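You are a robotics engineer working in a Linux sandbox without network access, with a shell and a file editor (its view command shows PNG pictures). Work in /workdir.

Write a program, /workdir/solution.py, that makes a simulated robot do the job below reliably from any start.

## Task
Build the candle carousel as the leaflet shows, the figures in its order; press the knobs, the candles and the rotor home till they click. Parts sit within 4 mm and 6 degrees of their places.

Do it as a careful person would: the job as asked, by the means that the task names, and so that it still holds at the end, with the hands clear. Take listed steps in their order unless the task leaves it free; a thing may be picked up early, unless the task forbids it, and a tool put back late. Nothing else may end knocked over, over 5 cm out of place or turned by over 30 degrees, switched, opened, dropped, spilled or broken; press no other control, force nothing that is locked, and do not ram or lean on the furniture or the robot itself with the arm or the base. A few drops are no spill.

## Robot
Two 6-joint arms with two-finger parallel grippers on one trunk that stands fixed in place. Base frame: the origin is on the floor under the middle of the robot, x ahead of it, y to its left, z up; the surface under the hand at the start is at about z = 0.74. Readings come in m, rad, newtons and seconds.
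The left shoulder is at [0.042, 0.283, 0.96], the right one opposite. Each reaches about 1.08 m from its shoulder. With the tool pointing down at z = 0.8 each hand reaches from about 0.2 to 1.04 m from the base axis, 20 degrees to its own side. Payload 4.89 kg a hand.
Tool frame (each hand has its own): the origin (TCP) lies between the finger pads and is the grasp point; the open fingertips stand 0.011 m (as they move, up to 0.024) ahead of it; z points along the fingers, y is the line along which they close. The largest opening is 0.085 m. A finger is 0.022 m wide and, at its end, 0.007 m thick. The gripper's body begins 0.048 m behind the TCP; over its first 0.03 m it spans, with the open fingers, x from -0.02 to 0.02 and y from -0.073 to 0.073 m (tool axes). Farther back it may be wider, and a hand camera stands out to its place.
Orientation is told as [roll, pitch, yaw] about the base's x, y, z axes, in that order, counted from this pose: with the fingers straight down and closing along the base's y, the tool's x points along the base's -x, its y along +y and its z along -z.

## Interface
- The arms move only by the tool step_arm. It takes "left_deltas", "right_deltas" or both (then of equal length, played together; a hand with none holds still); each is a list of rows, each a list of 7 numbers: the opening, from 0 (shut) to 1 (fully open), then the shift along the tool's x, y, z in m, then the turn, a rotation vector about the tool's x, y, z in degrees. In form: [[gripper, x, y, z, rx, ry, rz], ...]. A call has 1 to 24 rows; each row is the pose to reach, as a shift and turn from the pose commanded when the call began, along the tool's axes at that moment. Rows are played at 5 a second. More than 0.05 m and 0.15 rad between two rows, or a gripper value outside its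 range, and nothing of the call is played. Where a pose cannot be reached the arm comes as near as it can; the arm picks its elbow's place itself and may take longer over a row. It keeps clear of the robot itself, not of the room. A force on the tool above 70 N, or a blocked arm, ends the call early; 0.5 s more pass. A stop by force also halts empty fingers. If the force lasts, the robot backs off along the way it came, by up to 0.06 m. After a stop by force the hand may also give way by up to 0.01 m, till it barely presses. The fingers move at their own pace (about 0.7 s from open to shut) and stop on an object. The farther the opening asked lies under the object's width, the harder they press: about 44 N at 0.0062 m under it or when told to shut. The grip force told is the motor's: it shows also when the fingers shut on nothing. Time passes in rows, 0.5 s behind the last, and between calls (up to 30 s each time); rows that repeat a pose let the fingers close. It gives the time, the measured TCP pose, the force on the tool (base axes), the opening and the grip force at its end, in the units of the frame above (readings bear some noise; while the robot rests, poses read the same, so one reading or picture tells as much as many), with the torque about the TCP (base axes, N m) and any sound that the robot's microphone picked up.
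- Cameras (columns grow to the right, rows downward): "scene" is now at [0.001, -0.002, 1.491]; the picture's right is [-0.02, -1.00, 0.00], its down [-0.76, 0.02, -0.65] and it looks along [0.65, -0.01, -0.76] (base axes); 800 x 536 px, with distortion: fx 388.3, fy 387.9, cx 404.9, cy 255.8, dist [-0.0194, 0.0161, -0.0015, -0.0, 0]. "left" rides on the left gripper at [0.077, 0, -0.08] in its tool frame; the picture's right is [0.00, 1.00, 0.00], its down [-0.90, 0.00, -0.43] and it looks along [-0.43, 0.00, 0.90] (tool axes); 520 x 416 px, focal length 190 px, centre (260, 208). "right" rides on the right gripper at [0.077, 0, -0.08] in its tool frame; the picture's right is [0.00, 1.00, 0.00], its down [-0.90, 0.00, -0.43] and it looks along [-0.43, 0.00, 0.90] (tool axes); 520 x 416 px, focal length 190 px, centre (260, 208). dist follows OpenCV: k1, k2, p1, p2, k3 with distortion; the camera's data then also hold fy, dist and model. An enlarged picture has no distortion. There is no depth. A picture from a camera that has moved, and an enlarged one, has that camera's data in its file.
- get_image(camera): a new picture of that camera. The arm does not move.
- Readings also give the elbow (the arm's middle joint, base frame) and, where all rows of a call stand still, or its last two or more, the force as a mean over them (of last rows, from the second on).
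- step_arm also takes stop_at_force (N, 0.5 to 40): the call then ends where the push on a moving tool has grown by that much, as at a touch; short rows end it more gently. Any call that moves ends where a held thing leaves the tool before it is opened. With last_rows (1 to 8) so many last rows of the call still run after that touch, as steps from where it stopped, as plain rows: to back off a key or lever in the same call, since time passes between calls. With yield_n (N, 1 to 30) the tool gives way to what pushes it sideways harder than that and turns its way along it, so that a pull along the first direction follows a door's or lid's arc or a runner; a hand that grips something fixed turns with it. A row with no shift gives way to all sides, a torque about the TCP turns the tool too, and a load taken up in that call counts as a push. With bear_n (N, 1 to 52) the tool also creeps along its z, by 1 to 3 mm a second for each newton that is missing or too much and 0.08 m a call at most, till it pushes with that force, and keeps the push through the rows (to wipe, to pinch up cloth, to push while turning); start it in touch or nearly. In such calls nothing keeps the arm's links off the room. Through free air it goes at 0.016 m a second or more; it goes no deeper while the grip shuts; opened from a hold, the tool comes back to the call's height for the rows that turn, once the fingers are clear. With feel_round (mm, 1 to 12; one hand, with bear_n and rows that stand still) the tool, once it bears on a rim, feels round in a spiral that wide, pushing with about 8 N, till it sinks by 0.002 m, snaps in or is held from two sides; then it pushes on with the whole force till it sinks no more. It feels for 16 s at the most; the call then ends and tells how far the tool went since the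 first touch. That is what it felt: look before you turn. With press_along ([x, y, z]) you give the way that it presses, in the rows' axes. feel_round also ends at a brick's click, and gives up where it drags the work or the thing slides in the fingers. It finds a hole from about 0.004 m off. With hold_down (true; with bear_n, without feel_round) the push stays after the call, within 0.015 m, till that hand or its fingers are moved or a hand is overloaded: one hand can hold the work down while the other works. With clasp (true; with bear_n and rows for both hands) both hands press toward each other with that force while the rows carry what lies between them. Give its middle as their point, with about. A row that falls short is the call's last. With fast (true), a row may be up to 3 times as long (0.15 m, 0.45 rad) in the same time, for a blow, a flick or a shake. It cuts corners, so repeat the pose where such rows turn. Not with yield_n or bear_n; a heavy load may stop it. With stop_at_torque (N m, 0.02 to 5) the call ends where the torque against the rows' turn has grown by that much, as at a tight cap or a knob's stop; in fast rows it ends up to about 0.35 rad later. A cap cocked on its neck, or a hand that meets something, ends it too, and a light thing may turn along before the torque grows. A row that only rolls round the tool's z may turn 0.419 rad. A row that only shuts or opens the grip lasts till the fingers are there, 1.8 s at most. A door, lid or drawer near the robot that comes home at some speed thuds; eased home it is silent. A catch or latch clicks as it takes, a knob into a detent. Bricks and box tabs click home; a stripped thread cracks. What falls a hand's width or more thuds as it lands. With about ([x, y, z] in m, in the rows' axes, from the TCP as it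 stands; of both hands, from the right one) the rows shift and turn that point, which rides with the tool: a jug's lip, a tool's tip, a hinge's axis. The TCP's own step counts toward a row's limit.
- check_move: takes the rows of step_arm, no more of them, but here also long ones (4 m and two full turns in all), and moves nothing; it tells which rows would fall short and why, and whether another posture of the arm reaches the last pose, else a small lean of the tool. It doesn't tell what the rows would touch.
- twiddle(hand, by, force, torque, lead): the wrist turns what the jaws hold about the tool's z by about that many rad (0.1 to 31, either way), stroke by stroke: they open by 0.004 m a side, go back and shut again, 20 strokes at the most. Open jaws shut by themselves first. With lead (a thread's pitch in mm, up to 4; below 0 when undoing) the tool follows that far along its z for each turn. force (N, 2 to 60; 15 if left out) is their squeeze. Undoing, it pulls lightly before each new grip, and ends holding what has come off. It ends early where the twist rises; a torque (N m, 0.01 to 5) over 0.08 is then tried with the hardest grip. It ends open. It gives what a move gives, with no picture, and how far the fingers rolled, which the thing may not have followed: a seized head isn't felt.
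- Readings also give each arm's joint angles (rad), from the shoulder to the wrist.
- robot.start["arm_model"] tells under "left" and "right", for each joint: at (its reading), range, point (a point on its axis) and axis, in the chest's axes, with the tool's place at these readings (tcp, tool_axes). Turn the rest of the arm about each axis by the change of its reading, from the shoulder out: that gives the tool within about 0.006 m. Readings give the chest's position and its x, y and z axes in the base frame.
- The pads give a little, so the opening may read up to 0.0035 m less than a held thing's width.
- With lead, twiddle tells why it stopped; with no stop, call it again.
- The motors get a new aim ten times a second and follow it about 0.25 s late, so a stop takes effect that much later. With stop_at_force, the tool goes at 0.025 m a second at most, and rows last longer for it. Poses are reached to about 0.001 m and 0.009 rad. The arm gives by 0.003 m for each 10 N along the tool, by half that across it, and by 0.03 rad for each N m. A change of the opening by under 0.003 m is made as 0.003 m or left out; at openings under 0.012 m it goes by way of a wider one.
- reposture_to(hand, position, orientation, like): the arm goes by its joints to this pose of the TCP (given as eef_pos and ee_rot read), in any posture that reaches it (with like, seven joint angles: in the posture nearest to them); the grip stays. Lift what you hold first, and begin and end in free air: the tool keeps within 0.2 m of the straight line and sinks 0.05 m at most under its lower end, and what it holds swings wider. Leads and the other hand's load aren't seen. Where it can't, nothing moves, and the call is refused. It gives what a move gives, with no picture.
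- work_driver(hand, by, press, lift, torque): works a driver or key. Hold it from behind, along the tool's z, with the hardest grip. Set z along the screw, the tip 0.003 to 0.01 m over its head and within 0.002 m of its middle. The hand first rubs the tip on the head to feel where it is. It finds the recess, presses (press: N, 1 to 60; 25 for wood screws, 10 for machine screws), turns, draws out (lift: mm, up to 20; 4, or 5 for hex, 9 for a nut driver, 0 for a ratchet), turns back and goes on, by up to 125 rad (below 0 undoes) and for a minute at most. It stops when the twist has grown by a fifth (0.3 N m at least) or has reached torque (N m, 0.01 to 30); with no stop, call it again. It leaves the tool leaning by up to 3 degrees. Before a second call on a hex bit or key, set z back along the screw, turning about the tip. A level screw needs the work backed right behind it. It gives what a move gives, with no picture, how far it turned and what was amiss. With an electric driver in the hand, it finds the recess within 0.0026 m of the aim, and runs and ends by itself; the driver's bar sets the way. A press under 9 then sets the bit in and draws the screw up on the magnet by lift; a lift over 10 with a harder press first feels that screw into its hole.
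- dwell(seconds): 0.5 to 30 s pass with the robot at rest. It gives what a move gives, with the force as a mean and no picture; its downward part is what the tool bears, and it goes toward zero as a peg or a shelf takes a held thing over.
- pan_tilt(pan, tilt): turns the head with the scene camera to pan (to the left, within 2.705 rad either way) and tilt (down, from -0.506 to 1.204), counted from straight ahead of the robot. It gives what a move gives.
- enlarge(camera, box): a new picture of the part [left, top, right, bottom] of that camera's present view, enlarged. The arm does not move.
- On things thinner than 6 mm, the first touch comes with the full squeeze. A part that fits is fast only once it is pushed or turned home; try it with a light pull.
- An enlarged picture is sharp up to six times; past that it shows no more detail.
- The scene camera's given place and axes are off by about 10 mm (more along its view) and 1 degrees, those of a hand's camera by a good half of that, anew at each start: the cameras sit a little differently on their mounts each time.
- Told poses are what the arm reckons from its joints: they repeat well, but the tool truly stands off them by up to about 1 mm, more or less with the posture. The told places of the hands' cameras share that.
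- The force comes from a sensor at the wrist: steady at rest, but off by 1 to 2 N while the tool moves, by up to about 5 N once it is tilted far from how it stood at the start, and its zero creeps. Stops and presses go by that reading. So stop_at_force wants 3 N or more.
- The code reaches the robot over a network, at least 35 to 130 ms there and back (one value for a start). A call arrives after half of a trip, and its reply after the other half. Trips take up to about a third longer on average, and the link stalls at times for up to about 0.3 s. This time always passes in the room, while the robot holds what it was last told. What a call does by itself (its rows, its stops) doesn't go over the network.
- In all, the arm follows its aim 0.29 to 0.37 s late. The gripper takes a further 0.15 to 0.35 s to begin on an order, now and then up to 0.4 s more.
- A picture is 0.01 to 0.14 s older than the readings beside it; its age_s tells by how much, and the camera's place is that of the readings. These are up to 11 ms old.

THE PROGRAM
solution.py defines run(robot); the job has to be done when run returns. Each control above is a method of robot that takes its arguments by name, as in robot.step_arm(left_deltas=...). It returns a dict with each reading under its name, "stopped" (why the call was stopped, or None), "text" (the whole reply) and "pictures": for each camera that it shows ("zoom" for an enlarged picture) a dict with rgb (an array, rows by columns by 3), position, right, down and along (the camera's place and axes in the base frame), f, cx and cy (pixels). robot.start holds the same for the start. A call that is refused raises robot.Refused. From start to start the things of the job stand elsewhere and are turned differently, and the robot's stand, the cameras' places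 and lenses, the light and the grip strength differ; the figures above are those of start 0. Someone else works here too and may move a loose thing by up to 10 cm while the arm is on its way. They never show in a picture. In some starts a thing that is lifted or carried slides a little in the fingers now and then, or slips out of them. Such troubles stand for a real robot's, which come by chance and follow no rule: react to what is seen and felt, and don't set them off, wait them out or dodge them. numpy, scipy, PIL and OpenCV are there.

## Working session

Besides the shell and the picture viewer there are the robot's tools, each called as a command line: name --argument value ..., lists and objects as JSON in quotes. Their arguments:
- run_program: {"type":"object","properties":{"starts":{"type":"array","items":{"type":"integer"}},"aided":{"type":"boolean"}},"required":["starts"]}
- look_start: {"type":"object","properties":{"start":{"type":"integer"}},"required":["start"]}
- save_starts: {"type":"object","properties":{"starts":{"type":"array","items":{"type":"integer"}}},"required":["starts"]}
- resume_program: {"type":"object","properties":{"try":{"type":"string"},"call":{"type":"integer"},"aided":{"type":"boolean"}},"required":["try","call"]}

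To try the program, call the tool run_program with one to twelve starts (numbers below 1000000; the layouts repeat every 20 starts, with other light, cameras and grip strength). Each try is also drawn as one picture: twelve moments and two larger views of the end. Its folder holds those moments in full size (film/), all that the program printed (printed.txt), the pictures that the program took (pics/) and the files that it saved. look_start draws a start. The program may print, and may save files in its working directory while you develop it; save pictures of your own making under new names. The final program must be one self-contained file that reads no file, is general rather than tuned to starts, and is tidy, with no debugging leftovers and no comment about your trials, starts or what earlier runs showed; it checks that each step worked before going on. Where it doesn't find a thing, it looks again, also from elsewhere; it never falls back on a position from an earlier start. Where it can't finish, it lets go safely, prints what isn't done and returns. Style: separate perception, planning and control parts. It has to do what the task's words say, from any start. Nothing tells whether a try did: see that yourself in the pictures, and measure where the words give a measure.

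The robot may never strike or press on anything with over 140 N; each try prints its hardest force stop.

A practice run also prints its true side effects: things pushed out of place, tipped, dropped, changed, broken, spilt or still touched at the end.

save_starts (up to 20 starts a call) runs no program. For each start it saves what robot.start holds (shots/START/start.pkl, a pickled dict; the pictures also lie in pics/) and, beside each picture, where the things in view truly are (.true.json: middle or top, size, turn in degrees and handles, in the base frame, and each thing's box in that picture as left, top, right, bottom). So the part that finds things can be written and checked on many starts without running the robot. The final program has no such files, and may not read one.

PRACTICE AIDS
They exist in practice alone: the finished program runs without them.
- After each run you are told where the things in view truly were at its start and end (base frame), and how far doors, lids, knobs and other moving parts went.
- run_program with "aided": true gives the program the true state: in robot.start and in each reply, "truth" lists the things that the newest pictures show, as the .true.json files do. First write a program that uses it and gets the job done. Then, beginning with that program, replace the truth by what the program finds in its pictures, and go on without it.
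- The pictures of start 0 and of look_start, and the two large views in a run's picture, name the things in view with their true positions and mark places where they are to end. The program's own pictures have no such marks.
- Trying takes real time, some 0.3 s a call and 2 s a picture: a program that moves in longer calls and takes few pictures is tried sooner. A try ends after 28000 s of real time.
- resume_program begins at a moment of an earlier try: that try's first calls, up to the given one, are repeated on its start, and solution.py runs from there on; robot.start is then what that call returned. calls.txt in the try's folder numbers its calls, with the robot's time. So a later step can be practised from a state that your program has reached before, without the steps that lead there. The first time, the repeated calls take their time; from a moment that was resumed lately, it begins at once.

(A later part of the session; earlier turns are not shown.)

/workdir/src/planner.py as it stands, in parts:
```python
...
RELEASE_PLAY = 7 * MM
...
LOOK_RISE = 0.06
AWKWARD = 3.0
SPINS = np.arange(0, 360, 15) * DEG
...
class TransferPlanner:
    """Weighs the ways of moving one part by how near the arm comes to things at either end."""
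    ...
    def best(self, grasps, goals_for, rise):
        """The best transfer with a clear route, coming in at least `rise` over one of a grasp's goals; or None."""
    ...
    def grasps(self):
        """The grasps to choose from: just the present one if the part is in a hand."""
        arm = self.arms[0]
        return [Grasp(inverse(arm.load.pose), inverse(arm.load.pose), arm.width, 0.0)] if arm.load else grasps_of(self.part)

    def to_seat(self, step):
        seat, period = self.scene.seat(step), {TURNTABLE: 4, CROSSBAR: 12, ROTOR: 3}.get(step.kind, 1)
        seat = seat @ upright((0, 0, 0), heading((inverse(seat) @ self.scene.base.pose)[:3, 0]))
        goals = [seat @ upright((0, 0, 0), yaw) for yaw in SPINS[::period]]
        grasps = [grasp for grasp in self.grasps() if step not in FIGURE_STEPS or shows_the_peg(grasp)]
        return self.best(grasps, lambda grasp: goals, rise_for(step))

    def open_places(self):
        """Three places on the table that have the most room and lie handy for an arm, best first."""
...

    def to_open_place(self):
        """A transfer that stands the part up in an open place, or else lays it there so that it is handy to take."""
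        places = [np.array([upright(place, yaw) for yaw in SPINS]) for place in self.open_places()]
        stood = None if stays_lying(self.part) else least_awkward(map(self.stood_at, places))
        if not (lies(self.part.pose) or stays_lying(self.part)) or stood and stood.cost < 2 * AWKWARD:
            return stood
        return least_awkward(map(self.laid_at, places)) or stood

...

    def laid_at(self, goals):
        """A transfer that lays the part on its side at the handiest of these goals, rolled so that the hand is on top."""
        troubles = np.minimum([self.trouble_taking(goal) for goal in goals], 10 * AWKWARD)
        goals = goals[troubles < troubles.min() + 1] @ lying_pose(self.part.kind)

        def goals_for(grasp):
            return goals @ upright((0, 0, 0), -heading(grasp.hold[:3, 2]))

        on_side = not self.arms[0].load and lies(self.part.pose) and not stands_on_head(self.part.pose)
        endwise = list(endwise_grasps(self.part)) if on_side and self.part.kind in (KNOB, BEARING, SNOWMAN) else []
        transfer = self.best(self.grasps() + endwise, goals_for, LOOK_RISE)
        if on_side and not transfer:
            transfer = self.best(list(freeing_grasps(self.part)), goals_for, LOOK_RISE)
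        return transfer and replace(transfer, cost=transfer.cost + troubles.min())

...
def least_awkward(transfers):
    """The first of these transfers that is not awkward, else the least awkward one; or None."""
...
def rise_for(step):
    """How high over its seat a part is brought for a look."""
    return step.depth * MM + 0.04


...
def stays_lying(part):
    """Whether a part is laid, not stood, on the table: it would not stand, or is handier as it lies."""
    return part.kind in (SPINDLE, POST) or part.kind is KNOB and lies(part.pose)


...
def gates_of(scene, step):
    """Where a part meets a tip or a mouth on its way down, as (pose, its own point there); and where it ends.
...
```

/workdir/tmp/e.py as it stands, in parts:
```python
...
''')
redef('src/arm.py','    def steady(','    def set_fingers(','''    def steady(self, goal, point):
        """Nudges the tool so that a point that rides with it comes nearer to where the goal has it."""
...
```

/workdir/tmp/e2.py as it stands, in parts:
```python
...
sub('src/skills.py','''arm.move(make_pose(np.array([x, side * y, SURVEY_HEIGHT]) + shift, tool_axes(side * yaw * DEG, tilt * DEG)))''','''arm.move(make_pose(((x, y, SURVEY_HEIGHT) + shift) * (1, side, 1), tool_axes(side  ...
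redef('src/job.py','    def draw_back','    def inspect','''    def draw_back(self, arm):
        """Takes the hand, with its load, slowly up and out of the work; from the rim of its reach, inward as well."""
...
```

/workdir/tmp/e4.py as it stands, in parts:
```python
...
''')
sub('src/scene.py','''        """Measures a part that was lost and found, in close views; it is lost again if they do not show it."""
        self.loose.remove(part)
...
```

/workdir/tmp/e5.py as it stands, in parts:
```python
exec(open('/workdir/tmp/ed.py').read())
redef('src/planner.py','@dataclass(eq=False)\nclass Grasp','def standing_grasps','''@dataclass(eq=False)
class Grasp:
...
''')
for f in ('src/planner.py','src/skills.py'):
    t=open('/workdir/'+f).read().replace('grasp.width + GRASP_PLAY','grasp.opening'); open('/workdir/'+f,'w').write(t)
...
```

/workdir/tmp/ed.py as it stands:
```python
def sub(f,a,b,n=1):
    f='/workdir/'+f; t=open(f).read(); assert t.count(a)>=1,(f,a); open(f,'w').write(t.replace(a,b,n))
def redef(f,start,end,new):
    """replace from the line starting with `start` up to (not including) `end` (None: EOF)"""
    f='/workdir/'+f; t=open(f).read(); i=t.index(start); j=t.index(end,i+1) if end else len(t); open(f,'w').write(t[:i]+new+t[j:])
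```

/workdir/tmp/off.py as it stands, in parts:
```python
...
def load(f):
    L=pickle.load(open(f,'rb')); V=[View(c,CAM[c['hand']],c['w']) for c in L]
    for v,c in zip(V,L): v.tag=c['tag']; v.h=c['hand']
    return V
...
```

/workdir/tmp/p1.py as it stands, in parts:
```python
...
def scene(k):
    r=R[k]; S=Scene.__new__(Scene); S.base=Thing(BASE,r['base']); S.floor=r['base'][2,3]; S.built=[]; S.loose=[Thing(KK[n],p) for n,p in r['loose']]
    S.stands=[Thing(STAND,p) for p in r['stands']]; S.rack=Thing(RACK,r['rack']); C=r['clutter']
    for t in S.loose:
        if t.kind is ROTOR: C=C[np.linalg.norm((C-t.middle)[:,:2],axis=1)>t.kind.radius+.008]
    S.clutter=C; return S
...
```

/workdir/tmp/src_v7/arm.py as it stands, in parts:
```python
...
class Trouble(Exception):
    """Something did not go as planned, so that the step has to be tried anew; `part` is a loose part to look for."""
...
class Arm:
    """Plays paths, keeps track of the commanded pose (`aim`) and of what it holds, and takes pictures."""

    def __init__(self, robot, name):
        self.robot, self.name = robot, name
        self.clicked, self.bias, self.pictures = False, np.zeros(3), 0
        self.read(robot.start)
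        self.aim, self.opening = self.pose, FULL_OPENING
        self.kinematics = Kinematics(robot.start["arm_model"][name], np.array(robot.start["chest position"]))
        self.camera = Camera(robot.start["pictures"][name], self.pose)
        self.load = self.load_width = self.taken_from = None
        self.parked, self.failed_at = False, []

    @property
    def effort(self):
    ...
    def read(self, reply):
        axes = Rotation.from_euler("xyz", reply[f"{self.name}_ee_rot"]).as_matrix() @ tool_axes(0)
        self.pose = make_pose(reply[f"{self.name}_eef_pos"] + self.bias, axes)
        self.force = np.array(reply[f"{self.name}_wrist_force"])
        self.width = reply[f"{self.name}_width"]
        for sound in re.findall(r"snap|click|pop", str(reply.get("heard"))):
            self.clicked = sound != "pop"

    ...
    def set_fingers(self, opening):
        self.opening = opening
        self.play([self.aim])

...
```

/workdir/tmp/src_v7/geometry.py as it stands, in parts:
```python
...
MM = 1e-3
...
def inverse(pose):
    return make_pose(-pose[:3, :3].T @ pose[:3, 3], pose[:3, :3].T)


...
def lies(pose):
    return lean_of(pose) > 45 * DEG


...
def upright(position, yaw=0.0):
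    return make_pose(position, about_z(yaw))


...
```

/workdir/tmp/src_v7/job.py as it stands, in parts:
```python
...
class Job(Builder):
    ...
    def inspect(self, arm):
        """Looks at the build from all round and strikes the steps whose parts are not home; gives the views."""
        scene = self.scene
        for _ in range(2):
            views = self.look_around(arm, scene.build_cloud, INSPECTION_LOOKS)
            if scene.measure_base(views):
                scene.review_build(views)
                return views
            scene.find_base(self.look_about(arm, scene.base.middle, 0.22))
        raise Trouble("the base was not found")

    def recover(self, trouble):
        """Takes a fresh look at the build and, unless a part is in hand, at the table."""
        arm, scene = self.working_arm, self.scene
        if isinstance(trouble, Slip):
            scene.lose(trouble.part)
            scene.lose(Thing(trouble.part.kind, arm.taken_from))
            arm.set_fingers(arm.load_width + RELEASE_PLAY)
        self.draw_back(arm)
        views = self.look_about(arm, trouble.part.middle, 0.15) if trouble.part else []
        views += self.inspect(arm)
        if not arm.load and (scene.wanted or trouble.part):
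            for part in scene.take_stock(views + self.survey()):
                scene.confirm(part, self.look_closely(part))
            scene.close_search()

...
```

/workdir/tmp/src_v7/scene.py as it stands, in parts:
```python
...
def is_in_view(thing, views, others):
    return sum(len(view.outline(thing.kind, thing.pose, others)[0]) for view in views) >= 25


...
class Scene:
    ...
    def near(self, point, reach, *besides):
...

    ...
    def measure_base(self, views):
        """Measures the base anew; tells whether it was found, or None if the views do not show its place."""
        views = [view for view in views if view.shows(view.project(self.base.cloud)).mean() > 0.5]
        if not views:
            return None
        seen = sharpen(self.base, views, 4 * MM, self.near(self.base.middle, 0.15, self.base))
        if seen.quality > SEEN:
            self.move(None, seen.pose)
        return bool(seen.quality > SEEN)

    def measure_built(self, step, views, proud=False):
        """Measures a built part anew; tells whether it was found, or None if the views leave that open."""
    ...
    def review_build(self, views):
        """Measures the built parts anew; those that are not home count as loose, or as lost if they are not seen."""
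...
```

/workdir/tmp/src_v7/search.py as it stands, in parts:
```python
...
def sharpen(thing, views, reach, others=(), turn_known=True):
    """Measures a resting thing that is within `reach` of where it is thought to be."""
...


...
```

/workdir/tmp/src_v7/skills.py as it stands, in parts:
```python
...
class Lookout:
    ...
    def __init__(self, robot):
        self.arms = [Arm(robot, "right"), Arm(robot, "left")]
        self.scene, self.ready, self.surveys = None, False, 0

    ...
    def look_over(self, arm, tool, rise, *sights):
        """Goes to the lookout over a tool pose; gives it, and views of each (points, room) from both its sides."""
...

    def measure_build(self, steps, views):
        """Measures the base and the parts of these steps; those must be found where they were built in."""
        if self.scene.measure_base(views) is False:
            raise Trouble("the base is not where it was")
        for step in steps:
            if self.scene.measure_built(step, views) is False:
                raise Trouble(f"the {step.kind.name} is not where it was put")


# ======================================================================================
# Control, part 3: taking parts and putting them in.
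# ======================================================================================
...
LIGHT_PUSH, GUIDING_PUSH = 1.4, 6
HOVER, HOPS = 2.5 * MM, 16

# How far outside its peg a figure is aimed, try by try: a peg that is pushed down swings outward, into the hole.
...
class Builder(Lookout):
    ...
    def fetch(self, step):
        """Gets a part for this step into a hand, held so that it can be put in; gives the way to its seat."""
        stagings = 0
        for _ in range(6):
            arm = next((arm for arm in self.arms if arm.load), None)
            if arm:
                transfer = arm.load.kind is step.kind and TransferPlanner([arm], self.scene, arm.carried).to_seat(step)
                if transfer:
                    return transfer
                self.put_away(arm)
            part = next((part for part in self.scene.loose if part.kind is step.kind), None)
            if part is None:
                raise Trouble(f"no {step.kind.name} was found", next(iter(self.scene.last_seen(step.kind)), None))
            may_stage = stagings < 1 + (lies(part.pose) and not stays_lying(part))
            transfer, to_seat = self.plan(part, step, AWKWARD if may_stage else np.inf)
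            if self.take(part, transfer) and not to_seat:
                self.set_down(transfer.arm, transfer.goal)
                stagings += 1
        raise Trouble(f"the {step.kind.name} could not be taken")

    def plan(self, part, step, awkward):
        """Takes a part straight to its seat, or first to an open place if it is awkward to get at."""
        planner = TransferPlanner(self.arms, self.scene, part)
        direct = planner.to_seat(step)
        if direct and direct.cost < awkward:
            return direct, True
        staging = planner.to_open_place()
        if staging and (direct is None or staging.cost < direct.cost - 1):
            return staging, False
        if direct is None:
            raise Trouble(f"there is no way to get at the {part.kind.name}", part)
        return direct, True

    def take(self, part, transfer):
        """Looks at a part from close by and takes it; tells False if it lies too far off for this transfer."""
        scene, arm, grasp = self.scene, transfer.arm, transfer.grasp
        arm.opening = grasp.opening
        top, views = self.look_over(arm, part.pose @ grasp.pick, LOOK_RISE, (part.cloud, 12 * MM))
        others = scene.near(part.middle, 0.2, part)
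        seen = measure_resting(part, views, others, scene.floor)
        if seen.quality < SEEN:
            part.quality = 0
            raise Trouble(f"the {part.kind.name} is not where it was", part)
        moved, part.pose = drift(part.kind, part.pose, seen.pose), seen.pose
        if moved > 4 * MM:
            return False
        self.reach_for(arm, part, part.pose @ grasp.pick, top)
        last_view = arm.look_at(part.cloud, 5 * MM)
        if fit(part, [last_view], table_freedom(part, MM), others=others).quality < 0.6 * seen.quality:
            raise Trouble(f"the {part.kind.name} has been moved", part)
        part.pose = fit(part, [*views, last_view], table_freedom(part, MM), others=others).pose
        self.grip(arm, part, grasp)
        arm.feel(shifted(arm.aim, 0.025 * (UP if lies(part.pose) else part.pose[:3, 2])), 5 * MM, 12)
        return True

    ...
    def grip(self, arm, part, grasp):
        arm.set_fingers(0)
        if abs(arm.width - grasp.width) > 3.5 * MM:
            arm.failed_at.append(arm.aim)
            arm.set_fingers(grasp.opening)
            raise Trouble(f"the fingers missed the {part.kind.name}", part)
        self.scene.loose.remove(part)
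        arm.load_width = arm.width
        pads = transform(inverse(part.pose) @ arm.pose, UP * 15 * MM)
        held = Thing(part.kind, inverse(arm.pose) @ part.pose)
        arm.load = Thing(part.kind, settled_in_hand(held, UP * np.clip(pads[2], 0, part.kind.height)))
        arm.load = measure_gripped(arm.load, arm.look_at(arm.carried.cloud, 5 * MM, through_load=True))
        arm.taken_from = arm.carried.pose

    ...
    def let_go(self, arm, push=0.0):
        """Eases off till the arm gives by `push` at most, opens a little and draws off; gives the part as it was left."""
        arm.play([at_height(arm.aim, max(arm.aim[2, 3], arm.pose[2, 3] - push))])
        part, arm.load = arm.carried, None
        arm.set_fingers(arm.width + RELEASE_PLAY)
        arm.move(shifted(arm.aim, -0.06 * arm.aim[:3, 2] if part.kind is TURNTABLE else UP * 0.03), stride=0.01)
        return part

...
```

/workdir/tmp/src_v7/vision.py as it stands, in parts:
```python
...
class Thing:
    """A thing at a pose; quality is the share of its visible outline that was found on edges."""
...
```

```bash
cd /workdir; cat > tmp/e1.py <<'EOF'
exec(open('tmp/ed.py').read())
redef('src/planner.py','    def to_open_place(self):','    def laid_at(self, goals):','''    def to_open_place(self, step=None):
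        """A transfer that stands the part up in an open place, or else lays it there so that it is handy to take."""
        places = [np.array([upright(place, yaw) for yaw in SPINS]) for place in self.open_places()]
        stood = None if stays_lying(self.part) else least_awkward(self.stood_at(goals, step) for goals in places)
        if not (lies(self.part.pose) or stays_lying(self.part)) or stood and stood.cost < 2.5 * AWKWARD:
            return stood
        return least_awkward(map(self.laid_at, places)) or stood

    def stood_at(self, goals, step):
        """A transfer that stands the part at one of these goals; the way on to a step's seat counts in its cost."""
        transfer = self.best(self.grasps(), lambda grasp: goals, LOOK_RISE)
        if not (transfer and step):
            return transfer
        onward = TransferPlanner(self.arms, self.scene, Thing(self.part.kind, transfer.goal)).to_seat(step)
        return onward and replace(transfer, cost=transfer.cost + onward.cost)

''')
sub('src/planner.py','cost=transfer.cost + troubles.min())','cost=transfer.cost + troubles.min() + 1)')
sub('src/skills.py','''        staging = planner.to_open_place()
        if staging and (direct is None or staging.cost < direct.cost - 1):''','''        staging = planner.to_open_place(step)
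        if staging and (direct is None or staging.cost < direct.cost):''')
sub('src/scene.py','''        if not views:
            return None
        seen = sharpen(self.base, views, 4 * MM, self.near(self.base.middle, 0.15, self.base))
''','''        others = self.near(self.base.middle, 0.15, self.base)
        if not is_in_view(self.base, views, others):
            return None
        seen = sharpen(self.base, views, 4 * MM, others)
''')
# trust after an inspection; remember where a step failed; take a part anew after two misses
sub('src/skills.py','self.scene, self.ready, self.surveys = None, False, 0','self.scene, self.ready, self.surveys, self.just_inspected = None, False, 0, False')
redef('src/skills.py','    def measure_build(self','# =====','''    def measure_build(self, steps, views):
        """Measures the base and the parts of these steps; they must be found, unless an inspection has just done so."""
        if self.scene.measure_base(views) is False and not self.just_inspected:
            raise Trouble("the base is not where it was")
        for step in steps:
            if self.scene.measure_built(step, views) is False and not self.just_inspected:
                raise Trouble(f"the {step.kind.name} is not where it was put")
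        self.just_inspected = False


''')
sub('src/job.py','''                scene.review_build(views)
''','''                scene.review_build(views)
                self.just_inspected = True
''')
sub('src/job.py','''            arm.set_fingers(arm.load_width + RELEASE_PLAY)
''','''            arm.set_fingers(arm.load_width + RELEASE_PLAY)
        elif arm.target is not None:
            arm.failed_at.append(arm.target)
        arm.target, arm.misses = None, arm.misses + 1
''')
sub('src/arm.py','''    """Plays paths, keeps track of the commanded pose (`aim`) and of what it holds, and takes pictures."""
''','''    """Plays paths, keeps track of the commanded pose (`aim`) and of what it holds, and takes pictures.

    target: the pose at which it is about to take or put in a part; failed_at: the targets at which that failed;
    misses: the failures since it took its load.
    """
''')
sub('src/arm.py','self.parked, self.failed_at = False, []','self.parked, self.target, self.failed_at, self.misses = False, None, [], 0')
t=open('/workdir/src/skills.py').read()
import re
t=re.sub(r' *arm.failed_at.append\([a-z.]*\)\n','',t); open('/workdir/src/skills.py','w').write(t)
sub('src/skills.py','''        arm.opening = grasp.opening
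        top, views = self.look_over(arm, part.pose @ grasp.pick, LOOK_RISE''','''        arm.opening, arm.target = grasp.opening, part.pose @ grasp.pick
        top, views = self.look_over(arm, arm.target, LOOK_RISE''')
sub('src/skills.py','        arm.load_width = arm.width\n','        arm.load_width, arm.target, arm.misses = arm.width, None, 0\n')
sub('src/skills.py','''        scene = self.scene
        gates, _ = gates_of(scene, step)
        top, views = self.look_over(arm, goal @ inverse(arm.load.pose), rise_for(step), (scene.build_cloud, 5 * MM),
''','''        scene, arm.target = self.scene, goal @ inverse(arm.load.pose)
        gates, _ = gates_of(scene, step)
        top, views = self.look_over(arm, arm.target, rise_for(step), (scene.build_cloud, 5 * MM),
''')
sub('src/skills.py','''        part, arm.load = arm.carried, None
        arm.set_fingers(arm.width + RELEASE_PLAY)''','''        part, arm.load, arm.target = arm.carried, None, None
        arm.set_fingers(arm.width + RELEASE_PLAY)''')
sub('src/skills.py','''                transfer = arm.load.kind is step.kind and TransferPlanner([arm], self.scene, arm.carried).to_seat(step)
''','''                promising = arm.load.kind is step.kind and arm.misses < MISSES_PER_GRIP
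                transfer = promising and TransferPlanner([arm], self.scene, arm.carried).to_seat(step)
''')
sub('src/skills.py','HOVER, HOPS = 2.5 * MM, 16\n','HOVER, HOPS, MISSES_PER_GRIP = 2.5 * MM, 16, 3\n')
EOF
python tmp/e1.py; ./mk "DEV['keys']=('Trouble','Error','NOT','END','TOP','WANTED','Not done'); DEV['maxrec']=14"; grep -n "failed_at" src/*.py; (python tmp/a13.py "range(0,50)" > tmp/o1.txt &  python tmp/a13.py "range(50,100)" > tmp/o2.txt; wait); cat tmp/o1.txt tmp/o2.txt | awk '{n=0; for(i=1;i<=NF;i++) if ($i ~ /;$/ && $i+0>6) n=1; if (n || /ENDLESS|NO WAY/) print}'; tail -n2 tmp/o1.txt tmp/o2.txt
```

```text
2825 lines
src/arm.py:26:    target: the pose at which it is about to take or put in a part; failed_at: the targets at which that failed;
src/arm.py:38:        self.parked, self.target, self.failed_at, self.misses = False, None, [], 0
src/job.py:48:            arm.failed_at.append(arm.target)
src/planner.py:329:            failures = sum(np.linalg.norm(offset(pose, tool) / np.repeat((0.03, 0.4), 3)) < 1 for pose in arm.failed_at)
0 28 snowman gap 122  stand l 152/38/15->96/-60/0 7.3; seat r 105/35/0->120/29/4 1.4; 7s
58 28 snowman gap 86  stand l 156/38/15->92/-60/0 7.3; seat r 105/35/0->120/29/4 1.4; 5s
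60 22 snowman gap 84  lay r 132/-0/0->135/-0/0 53.5; seat r -45/-53/0->-102/39/3 2.0; 2s
==> tmp/o1.txt <==
48 22 fir gap 27  seat r -124/-56/0->160/42/-3 2.6; 0s
49 26 fir gap 27  seat r -123/-56/0->161/42/-4 2.4; 0s

==> tmp/o2.txt <==
98 24 candle gap 1  lay r 142/-0/0->135/-0/0 2.4; seat r 135/-45/0->136/45/0 1.9; 3s
99 9 post gap 11  seat r -16/-20/0->-16/70/-0 1.3; 1s
```

run_program --starts '[34,37,40,41,50,51,52,53]'

```text
start 34: the program ran to its end; ended at 1199 s after 903 calls; force stops 0; side effects: none; picture: runs/031_start34/film.png
truly, at the start (base frame, m): carousel base middle [0.566, -0.091, 0.756], turned -20.0 degrees; spindle bearing middle [0.394, -0.377, 0.749], turned 154.0 degrees; carousel spindle middle [0.727, -0.341, 0.832], turned 88.0 degrees; carousel turntable middle [0.576, 0.201, 0.752], turned -77.0 degrees; wooden fir middle [0.784, -0.418, 0.766], turned -171.0 degrees; wooden snowman middle [0.54, -0.31, 0.763], turned 60.0 degrees; wooden gnome middle [0.461, -0.321, 0.766], turned -165.0 degrees; carousel post middle [0.729, -0.272, 0.819], turned 88.0 degrees; carousel post middle [0.724, -0.41, 0.819], turned 88.0 degrees; carousel crossbar middle [0.764, -0.067, 0.745], turned -91.0 degrees; post knob middle [0.856, -0.331, 0.749], turned 152.0 degrees; post knob middle [0.617, -0.274, 0.749], turned -102.0 degrees; carousel rotor middle [0.73, 0.135, 0.761], turned 90.0 degrees; carousel candle middle [0.677, -0.27, 0.778], turned 88.0 degrees; carousel candle middle [0.675, -0.316, 0.778], turned 88.0 degrees; carousel candle middle [0.674, -0.362, 0.778], turned 88.0 degrees
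truly, at the end (base frame, m): carousel base middle [0.566, -0.091, 0.756], turned -20.0 degrees; carousel spindle middle [0.566, -0.09, 0.85], turned 85.0 degrees; carousel turntable middle [0.567, -0.091, 0.796], turned -75.0 degrees; wooden fir middle [0.592, -0.116, 0.818], turned -161.0 degrees; wooden snowman middle [0.576, -0.055, 0.813], turned 40.0 degrees; wooden gnome middle [0.531, -0.1, 0.817], turned -81.0 degrees; carousel post middle [0.497, -0.066, 0.832], turned 85.0 degrees; carousel post middle [0.636, -0.116, 0.832], turned 85.0 degrees; carousel crossbar middle [0.567, -0.09, 0.888], turned -20.0 degrees; post knob middle [0.497, -0.066, 0.906], turned 101.0 degrees; post knob middle [0.636, -0.116, 0.906], turned 83.0 degrees; carousel rotor middle [0.566, -0.087, 0.947], turned 115.0 degrees; carousel candle middle [0.594, -0.169, 0.791], turned 70.0 degrees; carousel candle middle [0.495, -0.132, 0.791], turned 85.0 degrees; carousel candle middle [0.538, -0.014, 0.791], turned 131.0 degrees; carousel candle middle [0.637, -0.051, 0.791], turned 130.0 degrees
Trouble: the rotor does not go in.
[890]   NOT HOME rotor [-2.3  3.3 -0.1 -1.6 -0.2 45.1]
END t=1199 open []

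real 1691 s, cpu 84, calls 903, pics 303

start 37: the program ran to its end; ended at 998 s after 786 calls; force stops 0; side effects: none; picture: runs/031_start37/film.png
truly, at the start (base frame, m): carousel base middle [0.699, -0.046, 0.756], turned -90.0 degrees; spindle bearing middle [0.563, -0.163, 0.749], turned 145.0 degrees; carousel spindle middle [0.873, -0.284, 0.832], turned 94.0 degrees; carousel turntable middle [0.565, 0.178, 0.752], turned 73.0 degrees; wooden fir middle [0.736, -0.343, 0.766], turned -65.0 degrees; wooden snowman middle [0.721, -0.271, 0.763], turned 76.0 degrees; wooden gnome middle [0.945, -0.331, 0.766], turned 16.0 degrees; carousel post middle [0.868, -0.215, 0.819], turned 94.0 degrees; carousel post middle [0.878, -0.353, 0.819], turned 94.0 degrees; carousel crossbar middle [0.862, -0.028, 0.745], turned -70.0 degrees; post knob middle [0.532, 0.002, 0.749], turned -52.0 degrees; post knob middle [0.623, -0.243, 0.749], turned 165.0 degrees; carousel rotor middle [0.728, 0.261, 0.761], turned -92.0 degrees; carousel candle middle [0.816, -0.219, 0.778], turned 94.0 degrees; carousel candle middle [0.82, -0.265, 0.778], turned 94.0 degrees; carousel candle middle [0.823, -0.311, 0.778], turned 94.0 degrees
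truly, at the end (base frame, m): carousel base middle [0.699, -0.046, 0.756], turned -90.0 degrees; spindle bearing middle [0.699, -0.046, 0.767], turned 144.0 degrees; carousel spindle middle [0.699, -0.045, 0.85], turned 89.0 degrees; carousel turntable middle [0.699, -0.046, 0.796], turned 97.0 degrees; wooden fir middle [0.735, -0.041, 0.817], turned 84.0 degrees; wooden snowman middle [0.678, -0.016, 0.814], turned 76.0 degrees; wooden gnome middle [0.685, -0.079, 0.817], turned 15.0 degrees; carousel post middle [0.699, -0.12, 0.832], turned 90.0 degrees; carousel post middle [0.699, 0.028, 0.832], turned 90.0 degrees; carousel crossbar middle [0.7, -0.046, 0.888], turned -90.0 degrees; post knob middle [0.699, 0.028, 0.906], turned 166.0 degrees; post knob middle [0.699, -0.12, 0.906], turned -57.0 degrees; carousel rotor middle [0.698, -0.044, 0.947], turned -90.0 degrees; carousel candle middle [0.762, 0.007, 0.791], turned 120.0 degrees; carousel candle middle [0.762, -0.099, 0.791], turned 104.0 degrees; carousel candle middle [0.636, -0.098, 0.791], turned 14.0 degrees
END t=998 open []

real 1340 s, cpu 85, calls 786, pics 293

start 40: the program ran to its end; ended at 1553 s after 1044 calls; force stops 0; side effects: none; picture: runs/031_start40/film.png
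truly, at the start (base frame, m): carousel base middle [0.595, 0.048, 0.756], turned -180.0 degrees; spindle bearing middle [0.435, -0.036, 0.749], turned -100.0 degrees; carousel spindle middle [0.751, -0.215, 0.832], turned 96.0 degrees; carousel turntable middle [0.536, 0.242, 0.752], turned 62.0 degrees; wooden fir middle [0.525, -0.183, 0.766], turned -50.0 degrees; wooden snowman middle [0.454, -0.135, 0.763], turned 124.0 degrees; wooden gnome middle [0.405, -0.149, 0.766], turned 91.0 degrees; carousel post middle [0.744, -0.147, 0.819], turned 96.0 degrees; carousel post middle [0.758, -0.284, 0.819], turned 96.0 degrees; carousel crossbar middle [0.755, 0.056, 0.745], turned -93.0 degrees; post knob middle [0.434, -0.268, 0.749], turned -110.0 degrees; post knob middle [0.415, -0.074, 0.749], turned 171.0 degrees; carousel rotor middle [0.709, 0.251, 0.761], turned 86.0 degrees; carousel candle middle [0.692, -0.152, 0.778], turned 96.0 degrees; carousel candle middle [0.697, -0.198, 0.778], turned 96.0 degrees; carousel candle middle [0.701, -0.243, 0.778], turned 96.0 degrees
truly, at the end (base frame, m): carousel base middle [0.595, 0.048, 0.756], turned -180.0 degrees; carousel spindle middle [0.597, 0.048, 0.85], turned 91.0 degrees; carousel turntable middle [0.597, 0.048, 0.796], turned 54.0 degrees; wooden fir middle [0.626, 0.026, 0.816], turned 11.0 degrees; wooden snowman middle [0.601, 0.084, 0.815], turned 124.0 degrees; wooden gnome middle [0.563, 0.033, 0.817], turned 136.0 degrees; carousel post middle [0.521, 0.047, 0.832], turned 90.0 degrees; carousel post middle [0.67, 0.049, 0.832], turned 90.0 degrees; carousel crossbar middle [0.596, 0.048, 0.888], turned -179.0 degrees; post knob middle [0.521, 0.047, 0.906], turned 149.0 degrees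; post knob middle [0.67, 0.049, 0.906], turned -22.0 degrees; carousel rotor middle [0.597, 0.047, 0.947], turned 91.0 degrees; carousel candle middle [0.649, -0.014, 0.791], turned 91.0 degrees; carousel candle middle [0.543, -0.015, 0.791], turned 38.0 degrees; carousel candle middle [0.542, 0.111, 0.791], turned 128.0 degrees; carousel candle middle [0.648, 0.112, 0.791], turned 105.0 degrees
Trouble: the knob slipped out of the fingers.
[577]  recovered; loose: WANTED ['knob']
Trouble: no knob was found.
Trouble: the knob slipped out of the fingers.
[731]  recovered; loose: WANTED ['knob']
Trouble: no knob was found.
END t=1553 open []

real 1874 s, cpu 157, calls 1044, pics 428

start 41: the program ran to its end; ended at 2546 s after 1382 calls; force stops 0; side effects: none; picture: runs/031_start41/film.png
truly, at the start (base frame, m): carousel base middle [0.423, 0.051, 0.756], turned 122.0 degrees; spindle bearing middle [0.652, -0.296, 0.749], turned -140.0 degrees; carousel spindle middle [0.672, -0.148, 0.832], turned 92.0 degrees; carousel turntable middle [0.489, 0.288, 0.752], turned -157.0 degrees; wooden fir middle [0.409, -0.14, 0.766], turned -166.0 degrees; wooden snowman middle [0.55, -0.278, 0.763], turned 140.0 degrees; wooden gnome middle [0.546, -0.177, 0.766], turned 55.0 degrees; carousel post middle [0.669, -0.079, 0.819], turned 92.0 degrees; carousel post middle [0.675, -0.217, 0.819], turned 92.0 degrees; carousel crossbar middle [0.684, 0.107, 0.745], turned -109.0 degrees; post knob middle [0.867, -0.204, 0.749], turned 33.0 degrees; post knob middle [0.776, -0.166, 0.749], turned 1.0 degrees; carousel rotor middle [0.672, 0.306, 0.761], turned 101.0 degrees; carousel candle middle [0.617, -0.081, 0.778], turned 92.0 degrees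; carousel candle middle [0.619, -0.127, 0.778], turned 92.0 degrees; carousel candle middle [0.621, -0.173, 0.778], turned 92.0 degrees
truly, at the end (base frame, m): carousel base middle [0.423, 0.051, 0.756], turned 122.0 degrees; spindle bearing middle [0.424, 0.051, 0.767], turned -142.0 degrees; carousel spindle middle [0.424, 0.053, 0.85], turned 93.0 degrees; carousel turntable middle [0.425, 0.052, 0.796], turned -178.0 degrees; wooden fir middle [0.457, 0.036, 0.817], turned -159.0 degrees; wooden snowman middle [0.423, 0.089, 0.813], turned 136.0 degrees; wooden gnome middle [0.394, 0.033, 0.817], turned 58.0 degrees; carousel post middle [0.463, -0.011, 0.832], turned 93.0 degrees; carousel post middle [0.384, 0.114, 0.832], turned 92.0 degrees; carousel crossbar middle [0.424, 0.053, 0.888], turned -58.0 degrees; post knob middle [0.867, -0.204, 0.749], turned 33.0 degrees; post knob middle [0.776, -0.166, 0.749], turned 1.0 degrees; carousel rotor middle [0.672, 0.306, 0.761], turned 101.0 degrees; carousel candle middle [0.617, -0.081, 0.778], turned 92.0 degrees; carousel candle middle [0.619, -0.127, 0.778], turned 92.0 degrees; carousel candle middle [0.621, -0.173, 0.778], turned 92.0 degrees
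oose: WANTED ['bearing']
Trouble: no bearing was found.
[437]  recovered; loose: WANTED ['bearing']
Trouble: no bearing was found.
[525]  recovered; loose: WANTED ['bearing']
Trouble: no bearing was found.
[603]  recovered; loose: WANTED ['bearing']
Trouble: no bearing was found.
[671]  recovered; loose: WANTED ['fir']
Trouble: no fir was found.
Trouble: there is no way to get at the knob.
Trouble: there is no way to get at the knob.
Trouble: there is no way to get at the knob.
Trouble: there is no way to get at the knob.
Trouble: there is no way to get at the knob.
Trouble: there is no way to get at the knob.
END t=2545 open ['knob', 'knob', 'candle', 'candle', 'candle', 'candle', 'rotor']

real 2553 s, cpu 356, calls 1382, pics 641

start 50: the program ran to its end; ended at 1078 s after 822 calls; force stops 0; side effects: none; picture: runs/031_start50/film.png
truly, at the start (base frame, m): carousel base middle [0.657, 0.017, 0.756], turned -91.0 degrees; spindle bearing middle [0.524, -0.324, 0.749], turned 171.0 degrees; carousel spindle middle [0.811, -0.252, 0.832], turned 101.0 degrees; carousel turntable middle [0.51, 0.261, 0.752], turned 169.0 degrees; wooden fir middle [0.465, -0.133, 0.766], turned 11.0 degrees; wooden snowman middle [0.507, -0.189, 0.763], turned 123.0 degrees; wooden gnome middle [0.626, -0.234, 0.766], turned 129.0 degrees; carousel post middle [0.798, -0.184, 0.819], turned 101.0 degrees; carousel post middle [0.824, -0.32, 0.819], turned 101.0 degrees; carousel crossbar middle [0.809, 0.04, 0.745], turned 100.0 degrees; post knob middle [0.931, -0.29, 0.749], turned -5.0 degrees; post knob middle [0.515, -0.043, 0.749], turned -106.0 degrees; carousel rotor middle [0.767, 0.28, 0.761], turned -92.0 degrees; carousel candle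 middle [0.747, -0.194, 0.778], turned 101.0 degrees; carousel candle middle [0.756, -0.239, 0.778], turned 101.0 degrees; carousel candle middle [0.764, -0.284, 0.778], turned 101.0 degrees
truly, at the end (base frame, m): carousel base middle [0.657, 0.017, 0.756], turned -91.0 degrees; spindle bearing middle [0.658, 0.017, 0.767], turned 160.0 degrees; carousel spindle middle [0.656, 0.018, 0.85], turned 103.0 degrees; carousel turntable middle [0.657, 0.017, 0.796], turned 141.0 degrees; wooden fir middle [0.67, -0.016, 0.818], turned -64.0 degrees; wooden snowman middle [0.68, 0.046, 0.814], turned 133.0 degrees; wooden gnome middle [0.621, 0.023, 0.816], turned 111.0 degrees; carousel post middle [0.656, -0.058, 0.832], turned 105.0 degrees; carousel post middle [0.658, 0.09, 0.832], turned 124.0 degrees; carousel crossbar middle [0.657, 0.017, 0.888], turned 89.0 degrees; post knob middle [0.607, -0.101, 0.752], turned -80.0 degrees; post knob middle [0.658, 0.09, 0.906], turned -165.0 degrees; carousel rotor middle [0.654, 0.019, 0.947], turned -91.0 degrees; carousel candle middle [0.721, 0.069, 0.791], turned 133.0 degrees; carousel candle middle [0.719, -0.037, 0.791], turned 103.0 degrees; carousel candle middle [0.594, -0.035, 0.791], turned 14.0 degrees
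Trouble: the knob slid in the fingers.
Trouble: the knob is not home.
[593]   TOP PRESS knob False
Trouble: the knob is not home.
END t=1078 open []

real 1461 s, cpu 86, calls 822, pics 309

start 51: the program ran to its end; ended at 953 s after 763 calls; force stops 0; side effects: none; picture: runs/031_start51/film.png
truly, at the start (base frame, m): carousel base middle [0.593, -0.048, 0.756], turned 171.0 degrees; spindle bearing middle [0.431, -0.224, 0.749], turned 107.0 degrees; carousel spindle middle [0.729, -0.359, 0.832], turned 92.0 degrees; carousel turntable middle [0.61, 0.231, 0.752], turned -180.0 degrees; wooden fir middle [0.876, -0.338, 0.766], turned -90.0 degrees; wooden snowman middle [0.762, -0.051, 0.763], turned -74.0 degrees; wooden gnome middle [0.586, -0.309, 0.766], turned 139.0 degrees; carousel post middle [0.727, -0.291, 0.819], turned 92.0 degrees; carousel post middle [0.731, -0.428, 0.819], turned 92.0 degrees; carousel crossbar middle [0.83, -0.098, 0.745], turned 89.0 degrees; post knob middle [0.612, -0.254, 0.749], turned -14.0 degrees; post knob middle [0.479, -0.409, 0.749], turned -7.0 degrees; carousel rotor middle [0.76, 0.202, 0.761], turned -179.0 degrees; carousel candle middle [0.675, -0.292, 0.778], turned 92.0 degrees; carousel candle middle [0.676, -0.338, 0.778], turned 92.0 degrees; carousel candle middle [0.678, -0.384, 0.778], turned 92.0 degrees
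truly, at the end (base frame, m): carousel base middle [0.593, -0.048, 0.756], turned 171.0 degrees; spindle bearing middle [0.594, -0.048, 0.767], turned 119.0 degrees; carousel spindle middle [0.593, -0.047, 0.85], turned 94.0 degrees; carousel turntable middle [0.594, -0.047, 0.796], turned 161.0 degrees; wooden fir middle [0.617, -0.074, 0.818], turned -70.0 degrees; wooden snowman middle [0.605, -0.012, 0.814], turned -83.0 degrees; wooden gnome middle [0.558, -0.054, 0.816], turned 142.0 degrees; carousel post middle [0.52, -0.036, 0.832], turned 96.0 degrees; carousel post middle [0.667, -0.059, 0.832], turned 112.0 degrees; carousel crossbar middle [0.593, -0.048, 0.888], turned 171.0 degrees; post knob middle [0.52, -0.036, 0.906], turned 100.0 degrees; post knob middle [0.667, -0.059, 0.906], turned 112.0 degrees; carousel rotor middle [0.591, -0.046, 0.947], turned 170.0 degrees; carousel candle middle [0.635, -0.118, 0.791], turned 111.0 degrees; carousel candle middle [0.531, -0.101, 0.791], turned 96.0 degrees; carousel candle middle [0.551, 0.023, 0.791], turned 81.0 degrees
END t=952 open []

real 1326 s, cpu 77, calls 763, pics 287

start 52: the program ran to its end; ended at 1204 s after 881 calls; force stops 0; side effects: none; picture: runs/031_start52/film.png
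truly, at the start (base frame, m): carousel base middle [0.713, -0.038, 0.756], turned -94.0 degrees; spindle bearing middle [0.566, -0.259, 0.749], turned -70.0 degrees; carousel spindle middle [0.859, -0.314, 0.832], turned 85.0 degrees; carousel turntable middle [0.506, 0.157, 0.752], turned 177.0 degrees; wooden fir middle [0.673, -0.215, 0.766], turned -10.0 degrees; wooden snowman middle [0.555, -0.145, 0.763], turned 116.0 degrees; wooden gnome middle [0.512, -0.013, 0.766], turned 38.0 degrees; carousel post middle [0.865, -0.246, 0.819], turned 85.0 degrees; carousel post middle [0.853, -0.383, 0.819], turned 85.0 degrees; carousel crossbar middle [0.86, -0.025, 0.745], turned 84.0 degrees; post knob middle [0.623, -0.38, 0.749], turned -67.0 degrees; post knob middle [0.487, -0.191, 0.749], turned -86.0 degrees; carousel rotor middle [0.714, 0.256, 0.761], turned 98.0 degrees; carousel candle middle [0.813, -0.241, 0.778], turned 85.0 degrees; carousel candle middle [0.809, -0.287, 0.778], turned 85.0 degrees; carousel candle middle [0.805, -0.333, 0.778], turned 85.0 degrees
truly, at the end (base frame, m): carousel base middle [0.714, -0.038, 0.756], turned -94.0 degrees; carousel spindle middle [0.713, -0.037, 0.85], turned 85.0 degrees; carousel turntable middle [0.713, -0.038, 0.796], turned 148.0 degrees; wooden fir middle [0.729, -0.069, 0.817], turned 45.0 degrees; wooden snowman middle [0.732, -0.007, 0.814], turned 108.0 degrees; wooden gnome middle [0.676, -0.036, 0.816], turned 32.0 degrees; carousel post middle [0.709, -0.112, 0.832], turned 86.0 degrees; carousel post middle [0.719, 0.036, 0.832], turned 86.0 degrees; carousel crossbar middle [0.714, -0.038, 0.888], turned 86.0 degrees; post knob middle [0.708, -0.112, 0.906], turned 178.0 degrees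; post knob middle [0.718, 0.036, 0.906], turned 175.0 degrees; carousel rotor middle [0.712, -0.036, 0.947], turned 86.0 degrees; carousel candle middle [0.78, 0.01, 0.791], turned 42.0 degrees; carousel candle middle [0.773, -0.095, 0.791], turned 86.0 degrees; carousel candle middle [0.647, -0.086, 0.791], turned 86.0 degrees; carousel candle middle [0.655, 0.019, 0.791], turned 176.0 degrees
Trouble: the bearing has been moved.
END t=1204 open []

real 1572 s, cpu 104, calls 881, pics 336

start 53: the program ran to its end; ended at 1019 s after 797 calls; force stops 0; side effects: none; picture: runs/031_start53/film.png
truly, at the start (base frame, m): carousel base middle [0.663, 0.076, 0.756], turned -89.0 degrees; spindle bearing middle [0.502, -0.182, 0.749], turned -169.0 degrees; carousel spindle middle [0.784, -0.142, 0.832], turned 94.0 degrees; carousel turntable middle [0.458, 0.242, 0.752], turned 127.0 degrees; wooden fir middle [0.598, -0.167, 0.766], turned -119.0 degrees; wooden snowman middle [0.774, -0.271, 0.763], turned 129.0 degrees; wooden gnome middle [0.917, -0.257, 0.766], turned 73.0 degrees; carousel post middle [0.78, -0.073, 0.819], turned 94.0 degrees; carousel post middle [0.789, -0.211, 0.819], turned 94.0 degrees; carousel crossbar middle [0.493, -0.014, 0.745], turned 76.0 degrees; post knob middle [0.923, -0.203, 0.749], turned 144.0 degrees; post knob middle [0.596, -0.106, 0.749], turned 115.0 degrees; carousel rotor middle [0.706, 0.35, 0.761], turned 91.0 degrees; carousel candle middle [0.728, -0.077, 0.778], turned 94.0 degrees; carousel candle middle [0.731, -0.123, 0.778], turned 94.0 degrees; carousel candle middle [0.734, -0.169, 0.778], turned 94.0 degrees
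truly, at the end (base frame, m): carousel base middle [0.663, 0.076, 0.756], turned -90.0 degrees; carousel spindle middle [0.664, 0.075, 0.85], turned 91.0 degrees; carousel turntable middle [0.664, 0.075, 0.796], turned 144.0 degrees; wooden fir middle [0.68, 0.042, 0.816], turned 46.0 degrees; wooden snowman middle [0.686, 0.105, 0.814], turned 100.0 degrees; wooden gnome middle [0.628, 0.079, 0.817], turned -16.0 degrees; carousel post middle [0.664, 0.002, 0.832], turned 90.0 degrees; carousel post middle [0.663, 0.15, 0.832], turned 91.0 degrees; carousel crossbar middle [0.664, 0.076, 0.888], turned 90.0 degrees; post knob middle [0.664, 0.002, 0.906], turned -29.0 degrees; post knob middle [0.663, 0.15, 0.906], turned -164.0 degrees; carousel rotor middle [0.666, 0.074, 0.947], turned 90.0 degrees; carousel candle middle [0.725, 0.129, 0.791], turned 91.0 degrees; carousel candle middle [0.726, 0.024, 0.791], turned 105.0 degrees; carousel candle middle [0.601, 0.023, 0.791], turned 2.0 degrees; carousel candle middle [0.6, 0.128, 0.791], turned 167.0 degrees
END t=1019 open []

real 1385 s, cpu 87, calls 797, pics 298
```

```bash
cd /workdir; grep -n -B14 -A62 "knob slid" runs/031_start50/full.txt | cut -c1-150; grep -n "knob" runs/031_start50/full.txt | tail -5
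```

```text
345-[511]   fit#207 measure_seated post q0.95 [ 0.2 -0.3 -0.  -0.   0.3  0. ]
346-[511]   fit#208 measure_seated knob q0.92 [ 0.3 -0.8 -0.1 -0.5  0.2  0. ]
347-[511]   home knob [ -0.1  -0.3  -0.3  -0.5  -0.1 -75.1]
348-[511]  built knob [-0.1 -0.3  0. ] lean 0.3
349-[511] STEP 10 knob 
350-[511]  plan knob right pick 145/-0/-8 place -53/-90/0 cost 2.2 
351-[516]   fit#209 measure_resting knob q0.98 [ 0.   0.  -0.  -0.1 -0.1 -0. ]
352-[519]   fit#210 take knob q0.99 [-0.1 -0.6  0.5 -0.  -0.   0.3]
353-[519]   fit#211 take knob q0.89 [-0.  -0.3  0.3 -0.   0.   0.2]
354-[521]   fit#212 measure_gripped knob q0.99 [ 0.3 -0.4 -0.2 -0.   0.   0. ]
355-[530]   fit#213 sharpen base q0.76 [ 0.5 -1.1  1.1 -0.   0.   0.3]
356-[530]   fit#214 measure_seated post q0.88 [ 0.2  0.2  0.  -0.2 -0.   0. ]
357-[532]   fit#215 refined knob q0.13 [-0.1  0.1  0.2  0.1  0.1 -0. ]
358-[532]   fit#216 refined knob q0.38 [ 4.3 -5.6 -8.5 -1.5 -1.1  0. ]
359:Trouble: the knob slid in the fingers.
360-[542]   fit#217 sharpen base q0.94 [-0.2 -0.6 -1.   0.   0.  -0.3]
361-[542]   fit#218 measure_seated spindle q0.90 [ 0.4 -0.2  0.  -0.8 -0.5  0. ]
362-[542]   fit#219 measure_seated turntable q0.89 [-0.  -0.  -0.  -1.1 -0.8 -0. ]
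363-[542]   fit#220 measure_seated post q0.92 [ 0.3 -0.1  0.   0.   0.1  0. ]
364-[542]   fit#221 measure_seated post q0.88 [-0.  -0.5 -0.   0.   0.   0. ]
365-[542]   fit#222 measure_seated crossbar q0.88 [-0.1  0.3 -0.1  0.3 -1.2  0.1]
366-[542]   fit#223 measure_seated knob q0.85 [-0.2  0.3 -0.1  0.3 -0.5  0. ]
367-[542]  recovered; loose:  ['knob']
368-[542] STEP 10 knob 
369-[549]   fit#224 measure_seated post q0.67 [ 0.1 -0.  -0.  -0.2 -0.5  0. ]
370-[551]   fit#225 refined knob q0.33 [ 0.  -0.  -0.1  0.  -0.  -0. ]
371-[551]   fit#226 refined knob q0.37 [ 1.8 -2.4  0.6 -3.7 -2.9 -0. ]
372-[555]   sink True F [-2.4 -1.2  3.7] part [-73.4   1.2 163.9]
373-[556]   play 3 6 True F [-1.6 -1.9  4.4] w15.7 err [-0.3  0.  -0.2] part [-73.5   1.4 156.6]
374-[557]   play 7 6 False F [-2.2 -1.3  4.3] w15.7 err [-0.3  0.  -0. ] part [-73.5   1.4 156.6]
375-[565]   ! heard: thud
376-[572]   fit#227 sharpen base q0.88 [ 1.1  1.   0.4 -0.  -0.   1.2]
377-[572]   fit#228 measure_seated knob q0.41 [ -0.7  -4.2 -13.    1.5  -0.   -0. ]
378-Trouble: the knob is not home.
379-[582]   fit#229 sharpen base q0.93 [ 0.2  0.3 -0.1 -0.  -0.   0.3]
380-[582]   fit#230 measure_seated spindle q0.90 [ 0.2 -0.3 -0.  -0.8 -0.   0. ]
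381-[582]   fit#231 measure_seated turntable q0.89 [ 0.   0.1 -0.  -0.   0.1 -0. ]
382-[582]   fit#232 measure_seated post q0.95 [ 0.1 -0.5  0.   0.2 -0.1  0. ]
383-[582]   fit#233 measure_seated post q0.88 [-0.1 -0.3  0.   0.4  0.2 -0. ]
384-[582]   fit#234 measure_seated crossbar q0.84 [-0.4 -0.2 -0.1 -0.2 -0.6 -0.2]
385-[582]   fit#235 measure_seated knob q0.85 [ 0.1  0.3 -0.1 -0.  -0.3 -0. ]
386-[582]   fit#236 measure_seated knob q0.37 [-0.9 -4.  -8.9  1.  -0.1 -0. ]
387-[582]  recovered; loose:  []
388-[582] STEP 10 knob 
389-[593]   TOP PRESS knob False
390-[599]   fit#237 sharpen base q0.94 [ 0.4 -0.2 -0.  -0.  -0.   0.1]
391-[599]   fit#238 measure_seated post q0.86 [ 0.2 -0.1  0.   0.5 -0.2  0. ]
392-[599]   fit#239 measure_seated knob q0.29 [ -2.9  -0.9 -11.7   0.   -1.   -0. ]
393-Trouble: the knob is not home.
394-[609]   fit#240 sharpen base q0.94 [-0.4  0.2 -0.2  0.   0.  -0.1]
395-[609]   fit#241 measure_seated spindle q0.89 [ 0.1 -0.3  0.  -0.7 -0.4  0. ]
396-[609]   fit#242 measure_seated turntable q0.89 [ 0.2  0.  -0.  -0.3 -0.2 -0. ]
397-[609]   fit#243 measure_seated post q0.92 [ 0.1 -0.4 -0.   0.2  0.   0. ]
398-[609]   fit#244 measure_seated post q0.91 [ 0.1 -0.4  0.   0.4  0.  -0. ]
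399-[609]   fit#245 measure_seated crossbar q0.86 [ 0.1  0.1 -0.1  0.  -0.3  0. ]
400-[609]   fit#246 measure_seated knob q0.87 [-0.1  0.  -0.1  0.2 -0.   0. ]
401-[609]   fit#247 measure_seated knob q0.35 [ -0.9  -3.6 -10.2   0.6  -0.2  -0. ]
402-[609]  recovered; loose:  []
403-[609] STEP 11 candle 
404-[609]  plan candle right pick -94/15/0 place -31/15/0 cost 0.5 
405-[614]   fit#248 measure_resting candle q0.92 [-0.   0.1 -0.   0.1  0.  -0. ]
406-[617]   fit#249 take candle q0.98 [ 0.1 -0.7 -0.4  0.   0.   0. ]
407-[617]   fit#250 take candle q0.91 [ 0.1 -0.  -0.1  0.   0.   0. ]
408-[619]   fit#251 measure_gripped candle q0.61 [ 0.2 -0.1  0.1  0.   0.1  0. ]
409-[627]   fit#252 sharpen base q0.90 [ 0.2 -0.2 -0.1 -0.  -0.   0. ]
410-[629]   fit#253 refined candle q0.96 [ 0.2 -0.1 -0.  -0.1 -0.2 -0. ]
411-[629]   fit#254 refined candle q0.96 [ 0.3 -0.1 -0.1 -0.  -0.1 -0. ]
412-[634]   sink True F [-0.3  0.4  1.1] part [52.8 62.4 28. ]
413-[635]   play 3 6 True F [-0.8  0.2  1.4] w14.1 err [0.6 0.2 0.2] part [52.9 62.1 21.1]
414-[636]   play 7 6 False F [-1.3  0.3  1.6] w14.1 err [ 0.4  0.4 -0. ] part [53.  62.4 20. ]
415-[641]   ! heard: snap
416-[650]   fit#255 sharpen base q0.88 [-0.2 -0.  -0.1  0.  -0.  -0.1]
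417-[650]   fit#256 measure_seated candle q0.96 [ 0.  -0.1 -0.  -0.  -0.1 -0. ]
418-[650]   home candle [-0.1 -0.1  0.6 -0.1  0.2 74.8]
419-[650]  built candle [-0.1 -0.1 -0. ] lean 0.2
420-[650] STEP 12 candle 
421-[650]  plan candle right pick 116/15/0 place 29/15/0 cost 0.5 
393:Trouble: the knob is not home.
400:[609]   fit#246 measure_seated knob q0.87 [-0.1  0.  -0.1  0.2 -0.   0. ]
401:[609]   fit#247 measure_seated knob q0.35 [ -0.9  -3.6 -10.2   0.6  -0.2  -0. ]
495:[820]   fit#300 measure_seated knob q0.85 [-0.7 -1.5 -0.  -0.1 -0.4 -0. ]
496:[820]   fit#301 measure_seated knob q0.44 [ -0.5  -3.3 -10.5   0.8  -0.1  -0. ]
```

```bash
cd /workdir; python tmp/lg.py 031_start50 212 215 216 226 228:1 236:0; python tmp/calls.py 031_start50 519 536 | cut -c1-200; cat src/geometry.py | sed -n 1,99p | grep -n "def " 
```

```text
520 right 1 t654.5 [ 0.93  -0.293  0.767] [ -8.1   0.2 145.2] F [-0.3  0.1  1.8] w17.6 last [0. 0. 0. 0. 0. 0. 0.] 
522 right 6 t656.5 [ 0.93  -0.293  0.792] [ -8.1   0.2 145.2] F [-0.9 -0.6  0.1] w17.6 last [ 0.     0.    -0.003 -0.025  0.     0.     0.   ] 
523 right 24 t663.0 [ 0.691 -0.159  0.961] [-2.2  0.4 -3.3] F [ 0.3 -0.7  0.7] w17.6 last [  0.     -0.272   0.003  -0.172  -2.382  12.904 147.85 ] 
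524 right 24 t668.6 [ 0.612 -0.115  0.963] [ -1.1  83.3 -54.2] F [-1.4 -1.2  2.6] w15.7 last [  0.      0.082   0.04   -0.002 -37.489  78.523  38.845] 
525 right 5 t670.3 [ 0.612 -0.115  0.958] [79.2 89.9 26.4] F [-1.6 -1.4  3.8] w15.7 last [ 0.    -0.005 -0.     0.001 -0.     6.948 -0.009] 
528 right 3 t671.8 [ 0.667 -0.072  0.958] [-171.6   89.7  135.8] F [-1.9 -1.6  3.3] w15.7 last [ 0.     0.     0.07  -0.     0.026  0.085 -0.003] 
531 right 4 t673.5 [ 0.667 -0.072  0.934] [ -61.4   89.7 -114. ] F [-1.6 -1.6  4.3] w15.7 last [ 0.    -0.024 -0.     0.001 -0.014 -0.375  0.204] 
533 right 3 t675.0 [ 0.668 -0.072  0.946] [ -59.3   89.7 -112. ] F [-2.3 -1.2  2.7] w15.7 last [ 0.     0.012 -0.    -0.     0.     0.     0.   ] 
534 right 24 t681.1 [0.651 0.005 1.013] [  0.  -15.  -63.2] F [-1.  -1.1  1. ] w15.7 last [   0.       0.067    0.034    0.07    -7.461 -104.58     9.41 ] 
535 right 6 t683.0 [0.641 0.057 1.018] [  0.1 -24.9 -70. ] F [-0.9 -0.6  1.1] w15.7 last [ 0.     0.047  0.014 -0.018  2.375 -9.988  6.525] 
23:def make_pose(position=(0, 0, 0), axes=None):
31:def turn(vector):
35:def turn_vector(axes):
39:def about_z(angle):
43:def inverse(pose):
47:def transform(pose, points):
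51:def shifted(pose, shift):
55:def nudged(pose, step):
60:def offset(start, end):
65:def between(start, end, share):
69:def unit(vector):
73:def heading(vector):
77:def wrap(angle, period=2 * np.pi):
81:def lean_of(pose):
85:def lies(pose):
89:def stands_on_head(pose):
93:def upright(position, yaw=0.0):
97:def tool_axes(yaw, tilt=0.0):
```

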